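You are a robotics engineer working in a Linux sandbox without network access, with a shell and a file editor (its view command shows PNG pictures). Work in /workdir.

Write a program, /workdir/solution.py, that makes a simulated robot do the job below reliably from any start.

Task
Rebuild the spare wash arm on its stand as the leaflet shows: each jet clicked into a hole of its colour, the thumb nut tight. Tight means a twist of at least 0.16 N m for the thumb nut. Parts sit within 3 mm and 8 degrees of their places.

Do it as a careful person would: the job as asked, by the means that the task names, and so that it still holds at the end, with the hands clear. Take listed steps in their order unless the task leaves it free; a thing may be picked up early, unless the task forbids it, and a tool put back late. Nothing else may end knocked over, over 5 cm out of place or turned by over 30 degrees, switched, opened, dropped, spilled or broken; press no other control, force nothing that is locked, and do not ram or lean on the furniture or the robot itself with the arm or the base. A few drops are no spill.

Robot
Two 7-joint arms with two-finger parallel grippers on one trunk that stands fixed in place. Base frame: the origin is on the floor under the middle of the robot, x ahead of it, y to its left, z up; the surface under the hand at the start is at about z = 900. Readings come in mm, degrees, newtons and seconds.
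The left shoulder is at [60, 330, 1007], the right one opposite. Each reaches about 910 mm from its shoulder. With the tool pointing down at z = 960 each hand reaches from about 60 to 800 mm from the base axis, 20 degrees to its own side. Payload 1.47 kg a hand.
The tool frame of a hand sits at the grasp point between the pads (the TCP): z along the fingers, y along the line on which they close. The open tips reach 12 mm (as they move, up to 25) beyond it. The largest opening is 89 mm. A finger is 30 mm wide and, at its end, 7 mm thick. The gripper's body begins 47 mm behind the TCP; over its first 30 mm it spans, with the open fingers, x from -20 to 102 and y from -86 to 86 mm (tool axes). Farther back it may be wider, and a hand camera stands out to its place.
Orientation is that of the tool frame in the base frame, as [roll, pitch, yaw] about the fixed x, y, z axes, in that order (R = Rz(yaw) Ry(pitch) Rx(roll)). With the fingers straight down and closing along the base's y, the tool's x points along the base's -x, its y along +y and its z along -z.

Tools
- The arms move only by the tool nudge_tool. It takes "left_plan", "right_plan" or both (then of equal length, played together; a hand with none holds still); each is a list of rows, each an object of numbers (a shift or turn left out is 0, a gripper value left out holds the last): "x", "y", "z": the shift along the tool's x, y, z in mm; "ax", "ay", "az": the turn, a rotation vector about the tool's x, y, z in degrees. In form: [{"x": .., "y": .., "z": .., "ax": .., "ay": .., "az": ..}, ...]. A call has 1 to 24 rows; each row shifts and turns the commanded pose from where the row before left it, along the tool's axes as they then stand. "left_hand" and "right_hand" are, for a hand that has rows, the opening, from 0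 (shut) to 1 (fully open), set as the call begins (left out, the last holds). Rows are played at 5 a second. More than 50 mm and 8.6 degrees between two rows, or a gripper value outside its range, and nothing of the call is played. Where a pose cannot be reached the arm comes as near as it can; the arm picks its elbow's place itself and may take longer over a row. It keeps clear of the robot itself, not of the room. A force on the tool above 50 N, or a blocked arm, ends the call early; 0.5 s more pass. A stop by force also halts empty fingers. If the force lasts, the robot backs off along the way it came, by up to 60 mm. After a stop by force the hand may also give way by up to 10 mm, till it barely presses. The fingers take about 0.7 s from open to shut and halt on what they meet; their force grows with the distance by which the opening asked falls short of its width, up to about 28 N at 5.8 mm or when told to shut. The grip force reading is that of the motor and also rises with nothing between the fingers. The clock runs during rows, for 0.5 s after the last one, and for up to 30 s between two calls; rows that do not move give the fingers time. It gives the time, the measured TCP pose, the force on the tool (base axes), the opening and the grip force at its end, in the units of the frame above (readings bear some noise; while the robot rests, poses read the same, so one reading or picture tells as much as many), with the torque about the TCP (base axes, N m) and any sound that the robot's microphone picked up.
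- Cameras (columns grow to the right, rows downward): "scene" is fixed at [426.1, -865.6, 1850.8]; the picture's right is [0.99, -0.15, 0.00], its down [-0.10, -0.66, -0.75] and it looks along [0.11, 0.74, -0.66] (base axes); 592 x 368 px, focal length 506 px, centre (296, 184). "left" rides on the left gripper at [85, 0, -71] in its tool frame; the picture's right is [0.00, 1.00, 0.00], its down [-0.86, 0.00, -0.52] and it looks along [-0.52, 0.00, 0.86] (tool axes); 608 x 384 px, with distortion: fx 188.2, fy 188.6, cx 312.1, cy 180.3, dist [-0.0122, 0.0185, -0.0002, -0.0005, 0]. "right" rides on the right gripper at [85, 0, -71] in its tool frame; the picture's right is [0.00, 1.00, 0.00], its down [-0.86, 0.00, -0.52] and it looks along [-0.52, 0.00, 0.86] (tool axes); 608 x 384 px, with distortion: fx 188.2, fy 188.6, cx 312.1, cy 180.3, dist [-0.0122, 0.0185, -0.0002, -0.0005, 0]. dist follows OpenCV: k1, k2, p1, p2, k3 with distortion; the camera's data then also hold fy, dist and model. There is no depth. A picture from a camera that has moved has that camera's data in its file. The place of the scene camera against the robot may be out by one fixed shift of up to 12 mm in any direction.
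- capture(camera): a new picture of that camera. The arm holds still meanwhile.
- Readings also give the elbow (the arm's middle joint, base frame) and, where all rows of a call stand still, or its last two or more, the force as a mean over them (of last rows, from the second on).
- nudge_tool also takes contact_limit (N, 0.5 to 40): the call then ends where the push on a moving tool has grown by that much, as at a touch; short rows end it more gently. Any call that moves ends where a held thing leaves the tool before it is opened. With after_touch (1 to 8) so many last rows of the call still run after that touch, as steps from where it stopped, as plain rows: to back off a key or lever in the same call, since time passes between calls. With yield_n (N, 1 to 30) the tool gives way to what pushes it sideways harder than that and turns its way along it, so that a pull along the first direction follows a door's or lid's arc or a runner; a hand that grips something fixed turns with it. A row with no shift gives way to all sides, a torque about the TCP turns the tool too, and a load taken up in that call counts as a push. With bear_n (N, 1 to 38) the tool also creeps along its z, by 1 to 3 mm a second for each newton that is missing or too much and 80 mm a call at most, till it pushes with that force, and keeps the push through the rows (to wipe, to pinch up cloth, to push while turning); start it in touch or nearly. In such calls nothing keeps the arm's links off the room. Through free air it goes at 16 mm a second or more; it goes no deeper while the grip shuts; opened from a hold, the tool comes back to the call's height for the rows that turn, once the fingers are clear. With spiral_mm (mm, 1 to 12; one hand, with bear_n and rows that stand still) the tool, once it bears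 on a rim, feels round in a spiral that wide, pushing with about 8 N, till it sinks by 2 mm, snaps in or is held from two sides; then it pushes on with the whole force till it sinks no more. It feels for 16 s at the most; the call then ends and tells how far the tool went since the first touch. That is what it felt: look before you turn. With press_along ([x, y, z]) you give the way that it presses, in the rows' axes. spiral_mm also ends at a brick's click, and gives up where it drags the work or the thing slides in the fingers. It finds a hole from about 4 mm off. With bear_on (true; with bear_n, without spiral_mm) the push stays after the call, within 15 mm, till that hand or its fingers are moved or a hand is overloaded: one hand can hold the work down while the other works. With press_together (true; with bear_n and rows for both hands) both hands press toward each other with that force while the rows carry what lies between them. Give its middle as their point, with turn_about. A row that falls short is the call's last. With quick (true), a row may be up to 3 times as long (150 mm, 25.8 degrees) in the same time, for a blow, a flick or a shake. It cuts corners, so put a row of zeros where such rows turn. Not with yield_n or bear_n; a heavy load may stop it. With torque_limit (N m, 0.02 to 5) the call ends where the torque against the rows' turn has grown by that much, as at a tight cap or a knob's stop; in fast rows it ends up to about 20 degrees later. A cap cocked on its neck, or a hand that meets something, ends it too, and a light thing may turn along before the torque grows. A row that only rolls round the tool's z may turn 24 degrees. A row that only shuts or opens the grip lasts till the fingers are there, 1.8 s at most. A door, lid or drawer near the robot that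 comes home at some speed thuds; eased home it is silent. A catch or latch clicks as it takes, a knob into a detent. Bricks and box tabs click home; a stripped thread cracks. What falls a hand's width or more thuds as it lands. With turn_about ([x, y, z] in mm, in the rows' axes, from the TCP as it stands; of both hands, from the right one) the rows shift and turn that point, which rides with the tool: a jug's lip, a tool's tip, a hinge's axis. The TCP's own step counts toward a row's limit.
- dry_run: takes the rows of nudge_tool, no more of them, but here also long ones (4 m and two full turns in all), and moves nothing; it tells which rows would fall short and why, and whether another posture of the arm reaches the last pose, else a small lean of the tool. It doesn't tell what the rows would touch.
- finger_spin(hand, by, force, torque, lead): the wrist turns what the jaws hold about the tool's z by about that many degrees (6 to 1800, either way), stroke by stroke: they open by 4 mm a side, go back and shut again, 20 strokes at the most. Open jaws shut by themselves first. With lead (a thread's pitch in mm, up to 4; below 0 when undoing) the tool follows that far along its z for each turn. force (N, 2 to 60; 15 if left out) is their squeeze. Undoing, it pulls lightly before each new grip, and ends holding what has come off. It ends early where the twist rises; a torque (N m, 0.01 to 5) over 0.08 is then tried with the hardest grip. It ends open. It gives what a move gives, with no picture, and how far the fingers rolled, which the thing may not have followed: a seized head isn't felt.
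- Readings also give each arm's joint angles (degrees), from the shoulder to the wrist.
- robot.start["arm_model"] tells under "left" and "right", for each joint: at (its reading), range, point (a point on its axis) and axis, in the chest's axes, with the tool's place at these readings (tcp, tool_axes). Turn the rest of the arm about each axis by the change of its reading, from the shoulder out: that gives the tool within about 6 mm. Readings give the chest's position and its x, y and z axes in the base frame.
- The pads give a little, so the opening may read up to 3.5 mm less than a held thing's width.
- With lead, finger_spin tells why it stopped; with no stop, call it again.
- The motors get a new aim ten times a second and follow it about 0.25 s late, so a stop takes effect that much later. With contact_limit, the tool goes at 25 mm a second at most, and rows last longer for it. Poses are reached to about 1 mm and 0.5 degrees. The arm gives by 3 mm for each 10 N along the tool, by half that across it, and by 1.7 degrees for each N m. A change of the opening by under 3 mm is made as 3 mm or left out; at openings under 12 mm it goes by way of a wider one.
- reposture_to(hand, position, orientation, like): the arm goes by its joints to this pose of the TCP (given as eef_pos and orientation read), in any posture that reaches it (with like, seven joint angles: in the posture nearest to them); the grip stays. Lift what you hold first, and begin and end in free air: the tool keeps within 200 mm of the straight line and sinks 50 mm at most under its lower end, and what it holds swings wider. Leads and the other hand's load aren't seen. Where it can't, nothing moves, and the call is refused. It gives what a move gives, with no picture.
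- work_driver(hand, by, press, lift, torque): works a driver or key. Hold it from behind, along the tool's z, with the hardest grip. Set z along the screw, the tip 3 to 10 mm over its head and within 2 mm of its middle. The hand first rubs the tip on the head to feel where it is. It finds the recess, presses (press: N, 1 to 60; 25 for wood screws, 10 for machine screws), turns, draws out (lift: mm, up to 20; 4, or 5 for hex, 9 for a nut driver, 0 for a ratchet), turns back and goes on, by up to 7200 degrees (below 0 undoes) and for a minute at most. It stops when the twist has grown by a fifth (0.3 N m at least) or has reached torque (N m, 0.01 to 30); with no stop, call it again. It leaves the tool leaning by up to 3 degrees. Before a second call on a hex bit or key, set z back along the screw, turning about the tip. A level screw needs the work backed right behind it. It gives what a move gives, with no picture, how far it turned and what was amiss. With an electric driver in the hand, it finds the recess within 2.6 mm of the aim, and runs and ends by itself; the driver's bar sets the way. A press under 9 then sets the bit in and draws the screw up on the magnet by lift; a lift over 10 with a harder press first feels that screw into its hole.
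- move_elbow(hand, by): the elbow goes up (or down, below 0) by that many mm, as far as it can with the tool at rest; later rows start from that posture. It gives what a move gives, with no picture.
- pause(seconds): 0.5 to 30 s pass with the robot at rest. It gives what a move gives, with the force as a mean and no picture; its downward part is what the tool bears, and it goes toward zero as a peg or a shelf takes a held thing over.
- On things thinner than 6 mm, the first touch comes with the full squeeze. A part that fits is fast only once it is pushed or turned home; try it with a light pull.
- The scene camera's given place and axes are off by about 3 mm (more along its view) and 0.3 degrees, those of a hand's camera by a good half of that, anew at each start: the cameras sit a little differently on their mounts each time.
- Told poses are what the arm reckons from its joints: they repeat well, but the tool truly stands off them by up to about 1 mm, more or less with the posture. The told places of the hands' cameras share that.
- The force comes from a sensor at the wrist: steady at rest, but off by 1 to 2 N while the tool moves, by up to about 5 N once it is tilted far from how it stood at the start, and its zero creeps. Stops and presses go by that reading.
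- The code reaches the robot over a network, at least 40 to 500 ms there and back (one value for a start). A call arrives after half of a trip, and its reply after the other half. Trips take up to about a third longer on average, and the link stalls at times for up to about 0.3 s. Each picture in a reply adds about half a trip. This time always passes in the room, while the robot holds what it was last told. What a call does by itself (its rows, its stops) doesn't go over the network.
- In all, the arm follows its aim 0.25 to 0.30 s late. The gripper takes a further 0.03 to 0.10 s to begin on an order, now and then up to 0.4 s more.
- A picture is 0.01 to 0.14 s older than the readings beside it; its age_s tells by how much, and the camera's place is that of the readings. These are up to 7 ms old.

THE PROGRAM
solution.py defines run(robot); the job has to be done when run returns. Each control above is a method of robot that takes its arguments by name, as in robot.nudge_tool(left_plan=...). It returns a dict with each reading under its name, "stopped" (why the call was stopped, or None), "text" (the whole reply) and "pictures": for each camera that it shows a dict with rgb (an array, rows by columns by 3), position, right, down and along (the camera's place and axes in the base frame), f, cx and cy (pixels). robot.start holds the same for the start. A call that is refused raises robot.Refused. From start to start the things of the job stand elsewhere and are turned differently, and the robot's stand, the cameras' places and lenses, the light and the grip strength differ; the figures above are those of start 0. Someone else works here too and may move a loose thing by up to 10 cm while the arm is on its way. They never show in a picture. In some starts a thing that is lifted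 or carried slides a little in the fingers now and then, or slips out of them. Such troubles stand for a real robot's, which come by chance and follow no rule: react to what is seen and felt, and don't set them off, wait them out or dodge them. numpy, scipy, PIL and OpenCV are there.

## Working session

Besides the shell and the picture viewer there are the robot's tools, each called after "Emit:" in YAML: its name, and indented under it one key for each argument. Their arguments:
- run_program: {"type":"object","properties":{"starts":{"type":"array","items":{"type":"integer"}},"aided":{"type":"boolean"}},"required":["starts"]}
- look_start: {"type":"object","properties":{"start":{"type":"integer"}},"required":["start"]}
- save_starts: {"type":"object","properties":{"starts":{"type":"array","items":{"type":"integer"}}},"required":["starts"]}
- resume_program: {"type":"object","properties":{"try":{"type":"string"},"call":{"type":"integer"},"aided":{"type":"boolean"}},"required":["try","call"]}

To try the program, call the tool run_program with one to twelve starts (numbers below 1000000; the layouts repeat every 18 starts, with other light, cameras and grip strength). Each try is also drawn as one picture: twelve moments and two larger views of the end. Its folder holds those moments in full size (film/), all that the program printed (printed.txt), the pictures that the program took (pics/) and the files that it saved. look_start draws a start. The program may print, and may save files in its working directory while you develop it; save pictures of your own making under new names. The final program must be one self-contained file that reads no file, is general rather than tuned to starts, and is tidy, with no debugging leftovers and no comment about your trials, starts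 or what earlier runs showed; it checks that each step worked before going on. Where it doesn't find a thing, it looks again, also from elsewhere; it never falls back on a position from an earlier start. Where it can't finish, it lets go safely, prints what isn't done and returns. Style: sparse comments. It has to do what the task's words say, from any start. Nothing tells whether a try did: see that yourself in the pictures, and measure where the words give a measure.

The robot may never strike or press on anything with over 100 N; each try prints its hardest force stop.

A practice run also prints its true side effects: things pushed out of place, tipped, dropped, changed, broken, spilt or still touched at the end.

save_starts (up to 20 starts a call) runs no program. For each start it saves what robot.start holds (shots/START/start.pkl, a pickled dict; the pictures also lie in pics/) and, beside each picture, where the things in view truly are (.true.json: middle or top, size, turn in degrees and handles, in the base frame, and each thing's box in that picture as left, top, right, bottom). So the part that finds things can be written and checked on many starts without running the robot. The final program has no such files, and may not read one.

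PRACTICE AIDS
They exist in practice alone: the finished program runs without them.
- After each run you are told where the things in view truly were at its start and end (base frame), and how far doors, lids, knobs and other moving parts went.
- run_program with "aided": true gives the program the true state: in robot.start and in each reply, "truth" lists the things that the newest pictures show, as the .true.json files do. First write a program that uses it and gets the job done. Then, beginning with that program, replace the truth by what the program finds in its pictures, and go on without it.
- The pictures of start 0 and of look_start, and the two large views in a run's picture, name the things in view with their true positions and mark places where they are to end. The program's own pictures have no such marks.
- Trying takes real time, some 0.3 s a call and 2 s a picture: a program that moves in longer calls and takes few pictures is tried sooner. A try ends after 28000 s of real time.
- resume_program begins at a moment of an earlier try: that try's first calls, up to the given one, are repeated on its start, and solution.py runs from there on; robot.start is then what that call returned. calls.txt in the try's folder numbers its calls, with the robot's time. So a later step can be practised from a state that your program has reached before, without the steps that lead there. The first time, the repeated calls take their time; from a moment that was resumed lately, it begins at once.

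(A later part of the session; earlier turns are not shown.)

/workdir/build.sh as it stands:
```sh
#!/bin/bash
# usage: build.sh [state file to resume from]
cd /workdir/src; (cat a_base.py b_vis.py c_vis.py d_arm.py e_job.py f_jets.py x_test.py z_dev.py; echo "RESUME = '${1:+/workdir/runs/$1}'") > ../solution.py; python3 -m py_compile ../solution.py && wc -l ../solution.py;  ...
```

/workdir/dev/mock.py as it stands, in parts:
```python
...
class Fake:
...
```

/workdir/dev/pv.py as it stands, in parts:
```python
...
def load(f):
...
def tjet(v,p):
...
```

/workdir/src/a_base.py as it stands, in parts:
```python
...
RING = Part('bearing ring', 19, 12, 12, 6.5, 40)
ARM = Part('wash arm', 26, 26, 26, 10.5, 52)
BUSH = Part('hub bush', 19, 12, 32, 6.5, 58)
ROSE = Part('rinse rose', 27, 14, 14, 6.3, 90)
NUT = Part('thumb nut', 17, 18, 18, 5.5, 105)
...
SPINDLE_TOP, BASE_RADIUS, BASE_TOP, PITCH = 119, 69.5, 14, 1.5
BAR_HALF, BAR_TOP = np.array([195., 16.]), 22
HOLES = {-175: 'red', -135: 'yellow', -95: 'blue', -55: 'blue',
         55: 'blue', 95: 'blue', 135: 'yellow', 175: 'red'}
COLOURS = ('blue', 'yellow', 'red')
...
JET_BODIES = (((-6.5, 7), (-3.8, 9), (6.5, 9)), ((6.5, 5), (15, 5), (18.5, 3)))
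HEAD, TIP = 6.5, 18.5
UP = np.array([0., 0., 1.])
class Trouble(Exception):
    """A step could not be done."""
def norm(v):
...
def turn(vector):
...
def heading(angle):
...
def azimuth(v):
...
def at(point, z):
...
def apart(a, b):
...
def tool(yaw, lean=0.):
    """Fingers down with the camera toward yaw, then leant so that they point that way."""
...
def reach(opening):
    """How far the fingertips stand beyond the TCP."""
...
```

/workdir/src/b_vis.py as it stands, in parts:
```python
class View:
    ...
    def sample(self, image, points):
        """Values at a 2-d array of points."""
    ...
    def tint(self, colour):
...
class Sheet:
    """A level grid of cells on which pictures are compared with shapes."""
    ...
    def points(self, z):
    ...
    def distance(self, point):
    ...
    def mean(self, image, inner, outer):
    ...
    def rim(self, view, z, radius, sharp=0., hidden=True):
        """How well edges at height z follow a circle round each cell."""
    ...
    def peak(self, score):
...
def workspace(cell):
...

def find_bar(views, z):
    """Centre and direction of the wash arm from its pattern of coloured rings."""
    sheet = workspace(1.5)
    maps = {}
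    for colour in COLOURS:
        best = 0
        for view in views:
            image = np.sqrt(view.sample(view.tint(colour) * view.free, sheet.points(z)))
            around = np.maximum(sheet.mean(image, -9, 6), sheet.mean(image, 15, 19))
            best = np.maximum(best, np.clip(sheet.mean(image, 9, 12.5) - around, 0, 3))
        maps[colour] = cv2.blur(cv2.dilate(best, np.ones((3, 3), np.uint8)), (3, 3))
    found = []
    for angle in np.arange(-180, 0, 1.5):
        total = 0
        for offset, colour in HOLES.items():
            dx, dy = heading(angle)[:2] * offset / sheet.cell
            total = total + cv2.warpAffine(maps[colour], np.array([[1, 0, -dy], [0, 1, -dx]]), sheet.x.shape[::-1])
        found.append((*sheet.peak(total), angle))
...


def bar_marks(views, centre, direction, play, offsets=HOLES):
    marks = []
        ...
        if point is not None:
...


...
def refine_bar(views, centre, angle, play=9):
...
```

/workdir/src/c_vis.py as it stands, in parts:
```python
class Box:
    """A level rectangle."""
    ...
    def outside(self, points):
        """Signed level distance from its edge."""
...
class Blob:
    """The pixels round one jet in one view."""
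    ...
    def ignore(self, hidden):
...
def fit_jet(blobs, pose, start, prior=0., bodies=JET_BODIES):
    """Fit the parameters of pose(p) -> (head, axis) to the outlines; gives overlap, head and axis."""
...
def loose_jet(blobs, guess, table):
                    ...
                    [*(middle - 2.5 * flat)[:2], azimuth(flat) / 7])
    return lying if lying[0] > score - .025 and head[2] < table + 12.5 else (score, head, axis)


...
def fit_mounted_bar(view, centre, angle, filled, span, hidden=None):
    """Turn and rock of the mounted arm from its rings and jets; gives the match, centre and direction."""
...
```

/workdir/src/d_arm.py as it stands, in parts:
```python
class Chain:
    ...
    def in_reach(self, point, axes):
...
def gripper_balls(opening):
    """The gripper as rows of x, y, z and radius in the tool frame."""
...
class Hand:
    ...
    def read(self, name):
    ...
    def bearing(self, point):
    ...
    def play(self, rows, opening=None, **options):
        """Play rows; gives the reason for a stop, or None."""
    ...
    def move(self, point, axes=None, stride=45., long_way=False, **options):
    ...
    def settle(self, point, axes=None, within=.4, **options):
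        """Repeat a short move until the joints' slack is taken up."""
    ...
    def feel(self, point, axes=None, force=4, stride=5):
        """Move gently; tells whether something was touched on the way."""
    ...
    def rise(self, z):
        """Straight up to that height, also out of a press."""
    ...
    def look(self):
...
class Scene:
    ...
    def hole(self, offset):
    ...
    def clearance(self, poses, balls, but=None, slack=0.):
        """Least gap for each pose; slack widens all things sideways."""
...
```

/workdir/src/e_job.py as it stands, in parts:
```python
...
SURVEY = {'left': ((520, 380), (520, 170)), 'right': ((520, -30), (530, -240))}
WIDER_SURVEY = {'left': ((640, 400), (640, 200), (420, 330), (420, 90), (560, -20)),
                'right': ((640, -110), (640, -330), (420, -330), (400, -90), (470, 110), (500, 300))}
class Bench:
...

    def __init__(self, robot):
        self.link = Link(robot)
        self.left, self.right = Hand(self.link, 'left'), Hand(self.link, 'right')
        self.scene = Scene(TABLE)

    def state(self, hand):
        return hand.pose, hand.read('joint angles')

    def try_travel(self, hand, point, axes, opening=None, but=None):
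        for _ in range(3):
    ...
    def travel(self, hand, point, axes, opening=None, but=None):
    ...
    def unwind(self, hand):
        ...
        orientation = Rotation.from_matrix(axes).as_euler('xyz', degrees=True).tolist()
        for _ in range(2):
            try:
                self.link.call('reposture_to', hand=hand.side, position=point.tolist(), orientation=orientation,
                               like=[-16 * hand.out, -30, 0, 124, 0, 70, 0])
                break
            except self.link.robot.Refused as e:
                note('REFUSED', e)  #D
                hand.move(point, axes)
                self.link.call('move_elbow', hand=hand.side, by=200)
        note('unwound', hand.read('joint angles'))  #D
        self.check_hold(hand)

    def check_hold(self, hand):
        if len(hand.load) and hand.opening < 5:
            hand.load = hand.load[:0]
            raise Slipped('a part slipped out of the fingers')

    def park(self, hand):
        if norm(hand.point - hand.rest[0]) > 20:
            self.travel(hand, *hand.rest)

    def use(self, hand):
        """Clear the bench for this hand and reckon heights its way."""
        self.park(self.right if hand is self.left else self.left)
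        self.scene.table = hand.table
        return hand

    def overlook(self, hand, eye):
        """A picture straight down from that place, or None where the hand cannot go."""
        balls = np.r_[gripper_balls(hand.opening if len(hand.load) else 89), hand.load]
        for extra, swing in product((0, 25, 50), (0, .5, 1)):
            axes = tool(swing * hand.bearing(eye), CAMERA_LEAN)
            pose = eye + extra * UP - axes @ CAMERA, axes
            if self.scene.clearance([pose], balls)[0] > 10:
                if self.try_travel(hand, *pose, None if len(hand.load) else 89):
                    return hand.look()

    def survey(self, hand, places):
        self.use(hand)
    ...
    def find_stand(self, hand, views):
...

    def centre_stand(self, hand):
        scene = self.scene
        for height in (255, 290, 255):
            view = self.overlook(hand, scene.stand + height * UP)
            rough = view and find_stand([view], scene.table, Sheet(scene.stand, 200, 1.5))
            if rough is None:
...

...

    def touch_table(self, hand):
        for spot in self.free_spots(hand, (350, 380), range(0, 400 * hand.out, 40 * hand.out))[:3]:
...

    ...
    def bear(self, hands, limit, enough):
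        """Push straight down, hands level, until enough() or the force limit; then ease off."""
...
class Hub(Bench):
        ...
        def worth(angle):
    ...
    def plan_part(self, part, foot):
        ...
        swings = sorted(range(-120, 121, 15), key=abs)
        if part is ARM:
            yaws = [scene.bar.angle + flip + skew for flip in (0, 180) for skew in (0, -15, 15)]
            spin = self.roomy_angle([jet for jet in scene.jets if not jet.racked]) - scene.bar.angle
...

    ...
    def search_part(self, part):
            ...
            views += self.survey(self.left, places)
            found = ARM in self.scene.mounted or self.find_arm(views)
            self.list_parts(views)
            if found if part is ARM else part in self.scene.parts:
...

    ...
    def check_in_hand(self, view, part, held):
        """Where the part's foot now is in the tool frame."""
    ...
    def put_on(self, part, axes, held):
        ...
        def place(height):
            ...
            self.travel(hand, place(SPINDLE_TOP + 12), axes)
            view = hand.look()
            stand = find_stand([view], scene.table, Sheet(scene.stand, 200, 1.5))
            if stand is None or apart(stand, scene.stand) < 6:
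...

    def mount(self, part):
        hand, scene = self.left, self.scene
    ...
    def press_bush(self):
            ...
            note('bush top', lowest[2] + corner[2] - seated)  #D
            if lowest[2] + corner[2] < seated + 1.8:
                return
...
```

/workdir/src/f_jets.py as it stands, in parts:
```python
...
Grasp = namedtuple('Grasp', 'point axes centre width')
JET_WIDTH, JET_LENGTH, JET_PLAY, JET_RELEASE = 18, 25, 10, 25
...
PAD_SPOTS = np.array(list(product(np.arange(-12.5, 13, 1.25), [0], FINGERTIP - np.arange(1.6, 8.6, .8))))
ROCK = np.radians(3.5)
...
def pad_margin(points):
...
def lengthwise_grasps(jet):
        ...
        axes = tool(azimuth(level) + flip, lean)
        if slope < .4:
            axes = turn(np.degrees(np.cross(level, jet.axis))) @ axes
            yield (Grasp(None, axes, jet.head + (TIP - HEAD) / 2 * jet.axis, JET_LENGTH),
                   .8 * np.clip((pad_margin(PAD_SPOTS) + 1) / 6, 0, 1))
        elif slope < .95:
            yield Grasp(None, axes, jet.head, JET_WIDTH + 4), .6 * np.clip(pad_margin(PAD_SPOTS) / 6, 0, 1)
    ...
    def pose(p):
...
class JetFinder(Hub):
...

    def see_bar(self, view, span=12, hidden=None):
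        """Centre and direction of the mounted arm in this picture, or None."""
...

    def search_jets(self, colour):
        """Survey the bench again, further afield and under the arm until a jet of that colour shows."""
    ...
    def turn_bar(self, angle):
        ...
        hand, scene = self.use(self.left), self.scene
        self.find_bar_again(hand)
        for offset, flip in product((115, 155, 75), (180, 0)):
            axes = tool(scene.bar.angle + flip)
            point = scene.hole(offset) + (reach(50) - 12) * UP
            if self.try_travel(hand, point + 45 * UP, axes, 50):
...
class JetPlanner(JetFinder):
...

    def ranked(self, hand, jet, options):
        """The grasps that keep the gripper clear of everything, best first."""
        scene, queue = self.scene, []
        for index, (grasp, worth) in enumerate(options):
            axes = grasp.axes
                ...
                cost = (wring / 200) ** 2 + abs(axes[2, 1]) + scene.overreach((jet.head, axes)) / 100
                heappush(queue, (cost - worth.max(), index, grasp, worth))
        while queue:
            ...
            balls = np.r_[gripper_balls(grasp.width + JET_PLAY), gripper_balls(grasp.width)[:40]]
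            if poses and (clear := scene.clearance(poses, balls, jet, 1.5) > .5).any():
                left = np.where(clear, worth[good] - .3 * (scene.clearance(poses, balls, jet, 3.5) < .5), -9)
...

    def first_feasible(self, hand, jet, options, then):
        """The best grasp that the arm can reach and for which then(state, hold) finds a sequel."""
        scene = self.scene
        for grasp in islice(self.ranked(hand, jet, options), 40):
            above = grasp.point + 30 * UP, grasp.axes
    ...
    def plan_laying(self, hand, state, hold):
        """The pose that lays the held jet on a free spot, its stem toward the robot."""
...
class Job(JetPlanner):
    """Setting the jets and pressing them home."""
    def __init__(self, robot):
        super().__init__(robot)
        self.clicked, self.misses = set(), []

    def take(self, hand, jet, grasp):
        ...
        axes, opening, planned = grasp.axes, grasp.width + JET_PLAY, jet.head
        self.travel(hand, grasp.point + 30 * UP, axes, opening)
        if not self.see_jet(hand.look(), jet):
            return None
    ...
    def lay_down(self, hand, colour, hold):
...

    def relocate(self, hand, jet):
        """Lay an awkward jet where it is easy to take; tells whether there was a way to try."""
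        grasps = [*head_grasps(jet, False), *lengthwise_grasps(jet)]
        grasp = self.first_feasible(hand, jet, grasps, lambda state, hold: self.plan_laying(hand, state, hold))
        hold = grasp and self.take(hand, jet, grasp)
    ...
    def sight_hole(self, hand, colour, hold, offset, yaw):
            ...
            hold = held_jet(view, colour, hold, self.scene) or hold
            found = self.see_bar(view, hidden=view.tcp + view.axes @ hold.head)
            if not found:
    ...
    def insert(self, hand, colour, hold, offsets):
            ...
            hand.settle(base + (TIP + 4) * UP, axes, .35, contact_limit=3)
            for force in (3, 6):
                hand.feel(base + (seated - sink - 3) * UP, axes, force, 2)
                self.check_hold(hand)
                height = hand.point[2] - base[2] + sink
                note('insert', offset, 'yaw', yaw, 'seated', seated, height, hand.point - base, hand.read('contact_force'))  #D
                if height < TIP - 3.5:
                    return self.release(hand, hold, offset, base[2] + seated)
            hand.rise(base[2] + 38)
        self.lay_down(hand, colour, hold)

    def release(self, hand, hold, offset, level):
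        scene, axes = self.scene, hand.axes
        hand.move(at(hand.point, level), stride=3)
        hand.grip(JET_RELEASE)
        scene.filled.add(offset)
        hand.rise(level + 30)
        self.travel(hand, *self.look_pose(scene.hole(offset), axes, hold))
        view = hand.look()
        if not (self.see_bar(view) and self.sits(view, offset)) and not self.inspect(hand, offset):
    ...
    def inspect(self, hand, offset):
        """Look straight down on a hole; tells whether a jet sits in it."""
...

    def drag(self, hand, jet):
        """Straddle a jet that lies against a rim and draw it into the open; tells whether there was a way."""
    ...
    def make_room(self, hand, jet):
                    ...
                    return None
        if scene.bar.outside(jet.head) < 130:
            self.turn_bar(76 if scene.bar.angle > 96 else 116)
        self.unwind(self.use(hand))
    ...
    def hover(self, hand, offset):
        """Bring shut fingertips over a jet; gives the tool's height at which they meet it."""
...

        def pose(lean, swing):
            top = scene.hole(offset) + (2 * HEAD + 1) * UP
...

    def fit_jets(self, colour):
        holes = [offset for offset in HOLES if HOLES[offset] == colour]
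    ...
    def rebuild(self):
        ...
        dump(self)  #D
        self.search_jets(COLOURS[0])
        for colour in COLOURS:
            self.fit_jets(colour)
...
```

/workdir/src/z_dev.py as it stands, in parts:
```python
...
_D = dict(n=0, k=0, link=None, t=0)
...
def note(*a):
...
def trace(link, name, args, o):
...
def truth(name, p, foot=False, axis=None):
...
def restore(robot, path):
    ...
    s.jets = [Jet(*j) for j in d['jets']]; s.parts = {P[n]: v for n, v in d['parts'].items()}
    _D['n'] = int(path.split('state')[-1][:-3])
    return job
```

```bash
cd /workdir; cat > dev/ed1.py <<'E'
import re
def sub(f,a,b):
    s=open('/workdir/src/'+f).read()
    assert s.count(a)==1,(f,s.count(a),a[:80])
    open('/workdir/src/'+f,'w').write(s.replace(a,b))
def between_(f,a,b,new):
    s=open('/workdir/src/'+f).read()
    i=s.index(a); j=s.index(b,i)
    open('/workdir/src/'+f,'w').write(s[:i]+new+s[j:])
E
cat > /tmp/e.py <<'E'
exec(open('/workdir/dev/ed1.py').read())
between_('b_vis.py','def find_bar(views, z):','def bar_marks','''def find_bar(views, z, filled=()):
    """Centre and direction of the wash arm from its pattern of coloured rings and jets."""
    sheet = workspace(1.5)
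    maps = {}
    for colour, taken in {(colour, offset in filled) for offset, colour in HOLES.items()}:
        best = 0
        for view in views:
            image = np.sqrt(view.sample(view.tint(colour) * view.free, sheet.points(z + HEAD * taken)))
            middle, ring, around = (sheet.mean(image, *band) for band in ((-9, 6), (9, 12.5), (15, 19)))
            best = np.maximum(best, np.clip(middle - around if taken else ring - np.maximum(middle, around), 0, 3))
        maps[colour, taken] = cv2.blur(cv2.dilate(best, np.ones((3, 3), np.uint8)), (3, 3))
    found = []
    for angle in np.arange(0, 180, 1.5):
        total = 0
        for offset, colour in HOLES.items():
            dx, dy = heading(angle)[:2] * offset / sheet.cell
            shift = np.array([[1, 0, -dy], [0, 1, -dx]])
            total = total + cv2.warpAffine(maps[colour, offset in filled], shift, sheet.x.shape[::-1])
        found.append((*sheet.peak(total), angle))
    centre, score, angle = max(found, key=lambda f: f[1])
    return (at(centre, z), angle) if score > 10 else None


''')
sub('c_vis.py','''    return lying if lying[0] > score - .025 and head[2] < table + 12.5 else (score, head, axis)
''','''    if lying[0] > score - .025 and head[2] < table + 12.5:
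        return lying
    foot = min(s * axis[2] - r * np.hypot(*axis[:2]) for body in JET_BODIES for s, r in body)
    return score, at(head, max(head[2], table - foot)), axis
''')
between_('e_job.py','    def centre_stand(self, hand):','    def touch_table','''    def stand_stays(self, view):
        """Whether the picture shows the stand where it was."""
        scene, sheet = self.scene, Sheet(self.scene.stand, BASE_RADIUS + 15, 1.5)
        score = sheet.rim(view, scene.table + BASE_TOP, BASE_RADIUS)[sheet.distance(scene.stand) < 6].max()
        if ARM in scene.mounted:
            score += .04 * fit_mounted_bar(view, scene.hole(0), scene.bar.angle, scene.filled, 12)[0]
        note('stays', score)  #D
        return score > .38

    def centre_stand(self, hand):
        """Measure the stand from straight above; search for it where it is not seen."""
        scene = self.scene
        for height in (255, 290, 255, 290):
            view = self.overlook(hand, scene.stand + height * UP)
            exact = view and centre_stand(view, scene.stand)
            seen = view and self.stand_stays(view)
            if exact is not None:
                scene.stand = exact
                truth('stand', scene.stand)  #D
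                return
            if not seen and ARM in scene.mounted:
                self.find_bar_again(hand)
            elif not seen:
                self.find_stand(hand, [*filter(None, [view]), *self.survey(hand, SURVEY)])
        if not seen:
            raise Trouble('the stand is not found')

    def find_arm(self, views):
        scene = self.scene
        found = find_bar(views, scene.bar_top, scene.filled)
        if found and ARM in scene.mounted:
            scene.stand = at(found[0], scene.table)
        elif found:
            found = refine_bar(views, *found, 12)
        if found:
            scene.bar = Box(*found, BAR_HALF)
        return bool(found)

    def see_bar(self, view, hidden=None):
        """Centre and direction of the mounted arm in this picture, or None."""
        scene = self.scene
        match, centre, direction = fit_mounted_bar(view, scene.hole(0), scene.bar.angle, scene.filled, 12, hidden)
        note('bar', match, centre - scene.hole(0), azimuth(direction), np.degrees(direction[2]))  #D
        if match < .9:
            return None
        scene.stand, scene.bar = at(centre, scene.table), Box(centre, azimuth(direction) % 180, BAR_HALF)
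        return centre, direction

    def find_bar_again(self, hand):
        """Find the mounted arm from above, wherever it now stands; gives that picture."""
        for places in (SURVEY, WIDER_SURVEY, SURVEY):
            view = self.overlook(hand, self.scene.stand + [-60, 0, 290])
            if view and self.find_arm([view]) and self.see_bar(view):
                return view
            self.find_arm(self.survey(hand, places))
        raise Trouble('the mounted arm is not found')

''')
between_('f_jets.py','    def see_bar(self, view, span=12','    def search_jets','''    def seated_jet(self, view, offset, play=5):
        """The head of a jet that the picture shows upright in that hole, or None."""
        head = self.scene.hole(offset) + (HEAD + 1) * UP
        blob = Blob(view, HOLES[offset], head, 17 + play)
        blob.ignore((view.free[blob.where] < 1) & (blob.cover < .5))
        bodies = JET_BODIES[0], ((HEAD, 12), (HEAD + 1, 12))
        score, seen, _ = fit_jet([blob], lambda p: (at(p, head[2]), -UP), head[:2], .3, bodies)
        note('sits', offset, score, seen - head)  #D
        return seen if score > .62 and apart(seen, head) < play else None

    def sits(self, view, offset):
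        return bool(view and self.see_bar(view)) and self.seated_jet(view, offset) is not None

''')
sub('f_jets.py','''        view = hand.look()
        if not (self.see_bar(view) and self.sits(view, offset)) and not self.inspect(hand, offset):''','''        if not self.sits(hand.look(), offset) and not self.inspect(hand, offset):''')
between_('f_jets.py','''        scene = self.scene
        view = self.overlook(hand, scene.hole(offset) + [-20, 0, 185])''','    def drag','''        self.find_bar_again(hand)
        return self.sits(self.overlook(hand, self.scene.hole(offset) + [-20, 0, 185]), offset)

''')
between_('e_job.py','''        if part is ARM:
            self.travel(hand, place(SPINDLE_TOP + 25)''','    def mount(self, part)','''        for _ in range(2):
            if part is ARM:
                self.travel(hand, place(SPINDLE_TOP + 25) - [100, 0, 0], axes)
            else:
                self.travel(hand, place(SPINDLE_TOP + 12), axes)
            view = hand.look()
            if self.stand_stays(view):
                break
            self.centre_stand(hand)
        held = self.check_in_hand(view, part, held)
        truth(part.name, view.tcp + view.axes @ held, foot=True)  #D
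        goal, enough = {RING: (50, 56), ARM: (48, 58), BUSH: (56, 86), ROSE: (85, 95), NUT: (108, 117)}[part]
        self.travel(hand, place(SPINDLE_TOP + 12), axes)
        hand.settle(place(SPINDLE_TOP + 3), axes, contact_limit=4)
        for _ in range(4):
            landed = hand.feel(at(hand.point, place(goal)[2]), axes)
            note('lowered', part.name, landed, height(), hand.read('contact_force'))  #D
            self.check_hold(hand)
            if height() < enough:
                if not landed and not self.feels_spindle():
                    break
                if part is not ARM:
                    scene.stand = at(.4 * scene.stand + .6 * (hand.point + hand.axes @ held), scene.table)
                return True
            hand.play([{}] * 3, bear_n=10, spiral_mm=4, press_along=(-hand.axes[2]).tolist())
            note('spiral', height(), hand.point + hand.axes @ held - scene.stand)  #D
        hand.rise(place(SPINDLE_TOP + 15)[2])
        return False

    def feels_spindle(self):
        """Whether the held part is kept from moving aside."""
        hand, start = self.left, self.left.point
        held = hand.feel(start + 7 * hand.axes[:, 1], force=2.5, stride=.6)
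        note('spindle', held, hand.point - start, hand.read('contact_force'))  #D
        hand.move(start)
        return held

''')
sub('e_job.py','if lowest[2] + corner[2] < seated + 1.8:','if -4 < lowest[2] + corner[2] - seated < 1.8:')
sub('e_job.py','''            found = ARM in self.scene.mounted or self.find_arm(views)
''','''            found = ARM in self.scene.mounted or self.find_arm(views)
''')
# grasps
sub('f_jets.py','''        if slope < .4:
            axes = turn(np.degrees(np.cross(level, jet.axis))) @ axes
            yield (Grasp(None, axes, jet.head + (TIP - HEAD) / 2 * jet.axis, JET_LENGTH),
                   .8 * np.clip((pad_margin(PAD_SPOTS) + 1) / 6, 0, 1))
''','''        if slope < .4:
            for tilt in (np.degrees(np.cross(level, jet.axis)), np.zeros(3))[:1 + (0 < slope < .25)]:
                yield (Grasp(None, turn(tilt) @ axes, jet.head + (TIP - HEAD) / 2 * jet.axis, JET_LENGTH),
                       .8 * np.clip((pad_margin(PAD_SPOTS) + 1) / 6, 0, 1))
''')
sub('f_jets.py','''    def ranked(self, hand, jet, options):
        """The grasps that keep the gripper clear of everything, best first."""
        scene, queue = self.scene, []
''','''    def __init__(self, robot):
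        super().__init__(robot)
        self.tried = []

    def ranked(self, hand, jet, options, daring):
        """The grasps that keep the gripper clear of everything, best first; daring ones may brush a rim."""
        scene, queue = self.scene, []
        tried = [axes for head, axes in self.tried if norm(head - jet.head) < 8]
''')
sub('f_jets.py','''                heappush(queue, (cost - worth.max(), index, grasp, worth))''','''                cost += .3 * sum(np.trace(axes.T @ other) > 2.85 for other in tried)
                heappush(queue, (cost - worth.max(), index, grasp, worth))''')
sub('f_jets.py','''            if poses and (clear := scene.clearance(poses, balls, jet, 1.5) > .5).any():''','''            if poses and (clear := scene.clearance(poses, balls, jet, 1.5 - daring / 2) > .5 - daring).any():''')
sub('f_jets.py','def first_feasible(self, hand, jet, options, then):','def first_feasible(self, hand, jet, options, then, daring=0):')
sub('f_jets.py','self.ranked(hand, jet, options), 40','self.ranked(hand, jet, options, daring), 40')
sub('f_jets.py','''        self.travel(hand, grasp.point + 30 * UP, axes, opening)
''','''        self.tried.append((jet.head, axes))
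        self.travel(hand, grasp.point + 30 * UP, axes, opening)
''')
sub('f_jets.py','def relocate(self, hand, jet):','def relocate(self, hand, jet, daring=0):')
sub('f_jets.py','lambda state, hold: self.plan_laying(hand, state, hold))','lambda *held: self.plan_laying(hand, *held), daring)')
sub('f_jets.py','''        if scene.bar.outside(jet.head) < 130:
''','''        if any(self.relocate(hand, jet, daring) for daring in (1, 2, 3)):
            return None
        if scene.bar.outside(jet.head) < 130:
''')
between_('f_jets.py','''            for force in (3, 6):''','    def release','''            for force in (3, 6):
                hand.feel(base + (seated - sink - 3) * UP, axes, force, 2)
                self.check_hold(hand)
                height = hand.point[2] - base[2] + .05 * (abs(offset) - 45)
                note('insert', offset, 'yaw', yaw, 'seated', seated, height, hand.point - base, hand.read('contact_force'))  #D
                if height < seated + 1.5:
                    break
            if height < TIP - 3.5:
                return self.release(hand, hold, offset, base[2] + seated)
            hand.rise(base[2] + 38)
        self.lay_down(hand, colour, hold)

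''')
sub('f_jets.py','''        scene.filled.add(offset)
''','''        scene.filled.add(offset)
        if self.link.snaps > len(self.clicked):
            self.clicked.add(offset)
''')
between_('f_jets.py','''        def pose(lean, swing):''','    def fit_jets','''        head = scene.hole(offset) + (HEAD + 1) * UP
        for lean, swing in sorted(product((0, 10, 20, 30), range(-90, 91, 30)), key=lambda o: o[0] + abs(o[1]) / 10):
            axes = tool(hand.bearing(head) + swing, lean)
            point = head + HEAD * UP - axes @ [-15 * (lean > 0), 0, reach(0)]
            if (scene.clearance([(point - (abs(offset) * ROCK + 2) * UP, axes)], gripper_balls(0), ARM, 4)[0] > 3
                    and hand.chain.in_reach(point + 45 * UP, axes) and self.try_travel(hand, point + 30 * UP, axes, 0)):
                seen = self.seated_jet(hand.look(), offset, 10)
                return None if seen is None else (point + seen - head, axes)

    def press(self, offsets):
        """Click these jets home; a pair is pressed at once so that the stand cannot tip."""
        hands = [self.left if offset > 0 else self.right for offset in offsets]
        if len(hands) == 1:
            self.use(hands[0])
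        poses = [self.hover(hand, offset) for hand, offset in zip(hands, offsets)]
        if all(poses):
            for hand, (point, axes) in zip(hands, poses):
                hand.settle(point + 4 * UP, axes, .7, contact_limit=3)
            wanted = len(self.clicked.union(offsets))
            lowest, push = self.bear(hands, 44, lambda: self.link.snaps >= wanted)
            sunk = np.mean([point[2] - low[2] for low, (point, _) in zip(lowest, poses)])
            note('pressed', offsets, self.link.snaps, wanted, sunk)  #D
            for hand, (point, _) in zip(hands, poses):
                hand.rise(point[2] + 30)
            # A jet that is down and bears the whole push time after time is home, even unheard.
            self.borne += [offsets] * bool(push > 37 and -1 < sunk < 5 + abs(sum(offsets)) * ROCK)
            if self.link.snaps >= wanted or self.borne.count(offsets) > 2:
                self.link.snaps = wanted
                return self.clicked.update(offsets)
        for hand, offset in zip(hands, offsets):
            if not self.inspect(self.use(hand), offset):
                self.scene.filled.remove(offset)

''')
sub('f_jets.py','''        scene = self.scene

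        head = scene.hole(offset) + (HEAD + 1) * UP
        for lean''','''        scene = self.scene
        head = scene.hole(offset) + (HEAD + 1) * UP
        for lean''')
sub('f_jets.py','self.clicked, self.misses = set(), []','self.clicked, self.misses, self.borne = set(), [], []')
sub('f_jets.py','''        self.search_jets(COLOURS[0])
''','''        self.link.snaps = 0
        self.search_jets(COLOURS[0])
''')
sub('f_jets.py','''            found = self.see_bar(view, hidden=view.tcp + view.axes @ hold.head)''','''            found = self.see_bar(view, view.tcp + view.axes @ hold.head)''')
sub('z_dev.py',"    _D['n'] = int(","    job.link.snaps = len(job.clicked)\n    _D['n'] = int(")
E
python3 /tmp/e.py && ./build.sh; cat > dev/t_bar.py <<'E'
exec(open('/workdir/dev/pv.py').read())
for f,filled in (('016_start7/p684',set(HOLES)),('016_start7/p694',set(HOLES)),('016_start5/p207',()),('016_start2/p103',()),('016_start2/p109',())):
    v=load(f'/workdir/runs/{f}.pkl'); t=time.time()
    print(f,find_bar([v],974,filled),[(x['centre'],x['yaw']) for x in v.read['truth'] if 'spare' in x['name']],time.time()-t)
job=Job(Fake()); sc=job.scene; sc.mounted=[ARM]
for f,o in (('677',-175),('680',175),('687',-175),('690',175)):
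    v=load(f'/workdir/runs/016_start7/p{f}.pkl')
    for a in (74,72,76,77):
        sc.bar=Box((586,38),a,BAR_HALF); s=job.seated_jet(v,o,10); print(None if s is None else (s-tjet(v,s)['centre']).round(1))
E
python3 dev/t_bar.py
```

```text
2123 ../solution.py
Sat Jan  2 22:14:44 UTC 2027
016_start7/p684 (array([585.2,  38.2, 974. ]), np.float64(72.0)) [([586.0, 38.0, 965.0], 74.0)] 0.8906128406524658
016_start7/p694 (array([581.2,  39.9, 974. ]), np.float64(73.5)) [([586.0, 38.0, 965.0], 74.0)] 0.8193035125732422
016_start5/p207 (array([592.7,  32. , 974. ]), np.float64(120.0)) [([592.0, 33.0, 965.0], 120.0)] 0.8158040046691895
016_start2/p103 (array([605.4, -39. , 974. ]), np.float64(70.5)) [([605.0, -40.0, 965.0], -110.0)] 0.7787730693817139
016_start2/p109 (array([605.4, -38.5, 974. ]), np.float64(70.5)) [([605.0, -40.0, 965.0], -110.0)] 0.7769880294799805
sits -175 0.94 [ 1. -0.3 0. ]
[-0.2  0.5  5.5]
sits -175 0.94 [ 6.8 -2.1 0. ]
[-0.3  0.5  5.5]
sits -175 0.94 [-4.9 1.3 0. ]
[-0.2  0.5  5.5]
sits -175 0.94 [-7.8 2.  0. ]
[-0.2  0.5  5.5]
sits 175 0.96 [-0.7 0.3 0. ]
[ 0.5 -0.5  5.5]
sits 175 0.96 [-6.6 2.1 0. ]
[ 0.5 -0.5  5.5]
sits 175 0.96 [ 5.1 -1.3 0. ]
[ 0.5 -0.5  5.5]
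sits 175 0.95 [ 8.1 -2.  0. ]
[ 0.5 -0.5  5.5]
sits -175 0.94 [ 1. -0.4 0. ]
[-0.3  0.3  5.5]
sits -175 0.94 [ 6.8 -2.2 0. ]
[-0.3  0.3  5.5]
sits -175 0.94 [-4.9 1.2 0. ]
[-0.2  0.3  5.5]
sits -175 0.94 [-7.9 1.9 0. ]
[-0.2  0.4  5.5]
sits 175 0.94 [-0.6 0.1 0. ]
[ 0.7 -0.6  5.5]
sits 175 0.94 [-6.4 1.9 0. ]
[ 0.7 -0.7  5.5]
sits 175 0.93 [ 5.3 -1.4 0. ]
[ 0.6 -0.6  5.5]
sits 175 0.93 [ 8.3 -2.2 0. ]
[ 0.6 -0.6  5.5]
```

```bash
cd /workdir; cat > /tmp/e.py <<'E'
exec(open('/workdir/dev/ed1.py').read())
sub('b_vis.py','''            middle, ring, around = (sheet.mean(image, *band) for band in ((-9, 6), (9, 12.5), (15, 19)))
            best = np.maximum(best, np.clip(middle - around if taken else ring - np.maximum(middle, around), 0, 3))
''','''            around = sheet.mean(image, 15, 19)
            if taken:
                mark = .35 * (sheet.mean(image, -9, 10) - around)
            else:
                mark = sheet.mean(image, 9, 12.5) - np.maximum(sheet.mean(image, -9, 6), around)
            best = np.maximum(best, np.clip(mark, 0, 3))
''')
E
python3 /tmp/e.py && ./build.sh; python3 dev/t_bar.py | head -2
```

```text
2127 ../solution.py
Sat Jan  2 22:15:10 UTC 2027
016_start7/p684 (array([584.7,  37.6, 974. ]), np.float64(75.0)) [([586.0, 38.0, 965.0], 74.0)] 0.8994460105895996
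016_start7/p694 (array([584.8,  37.4, 974. ]), np.float64(75.0)) [([586.0, 38.0, 965.0], 74.0)] 0.8729591369628906
```

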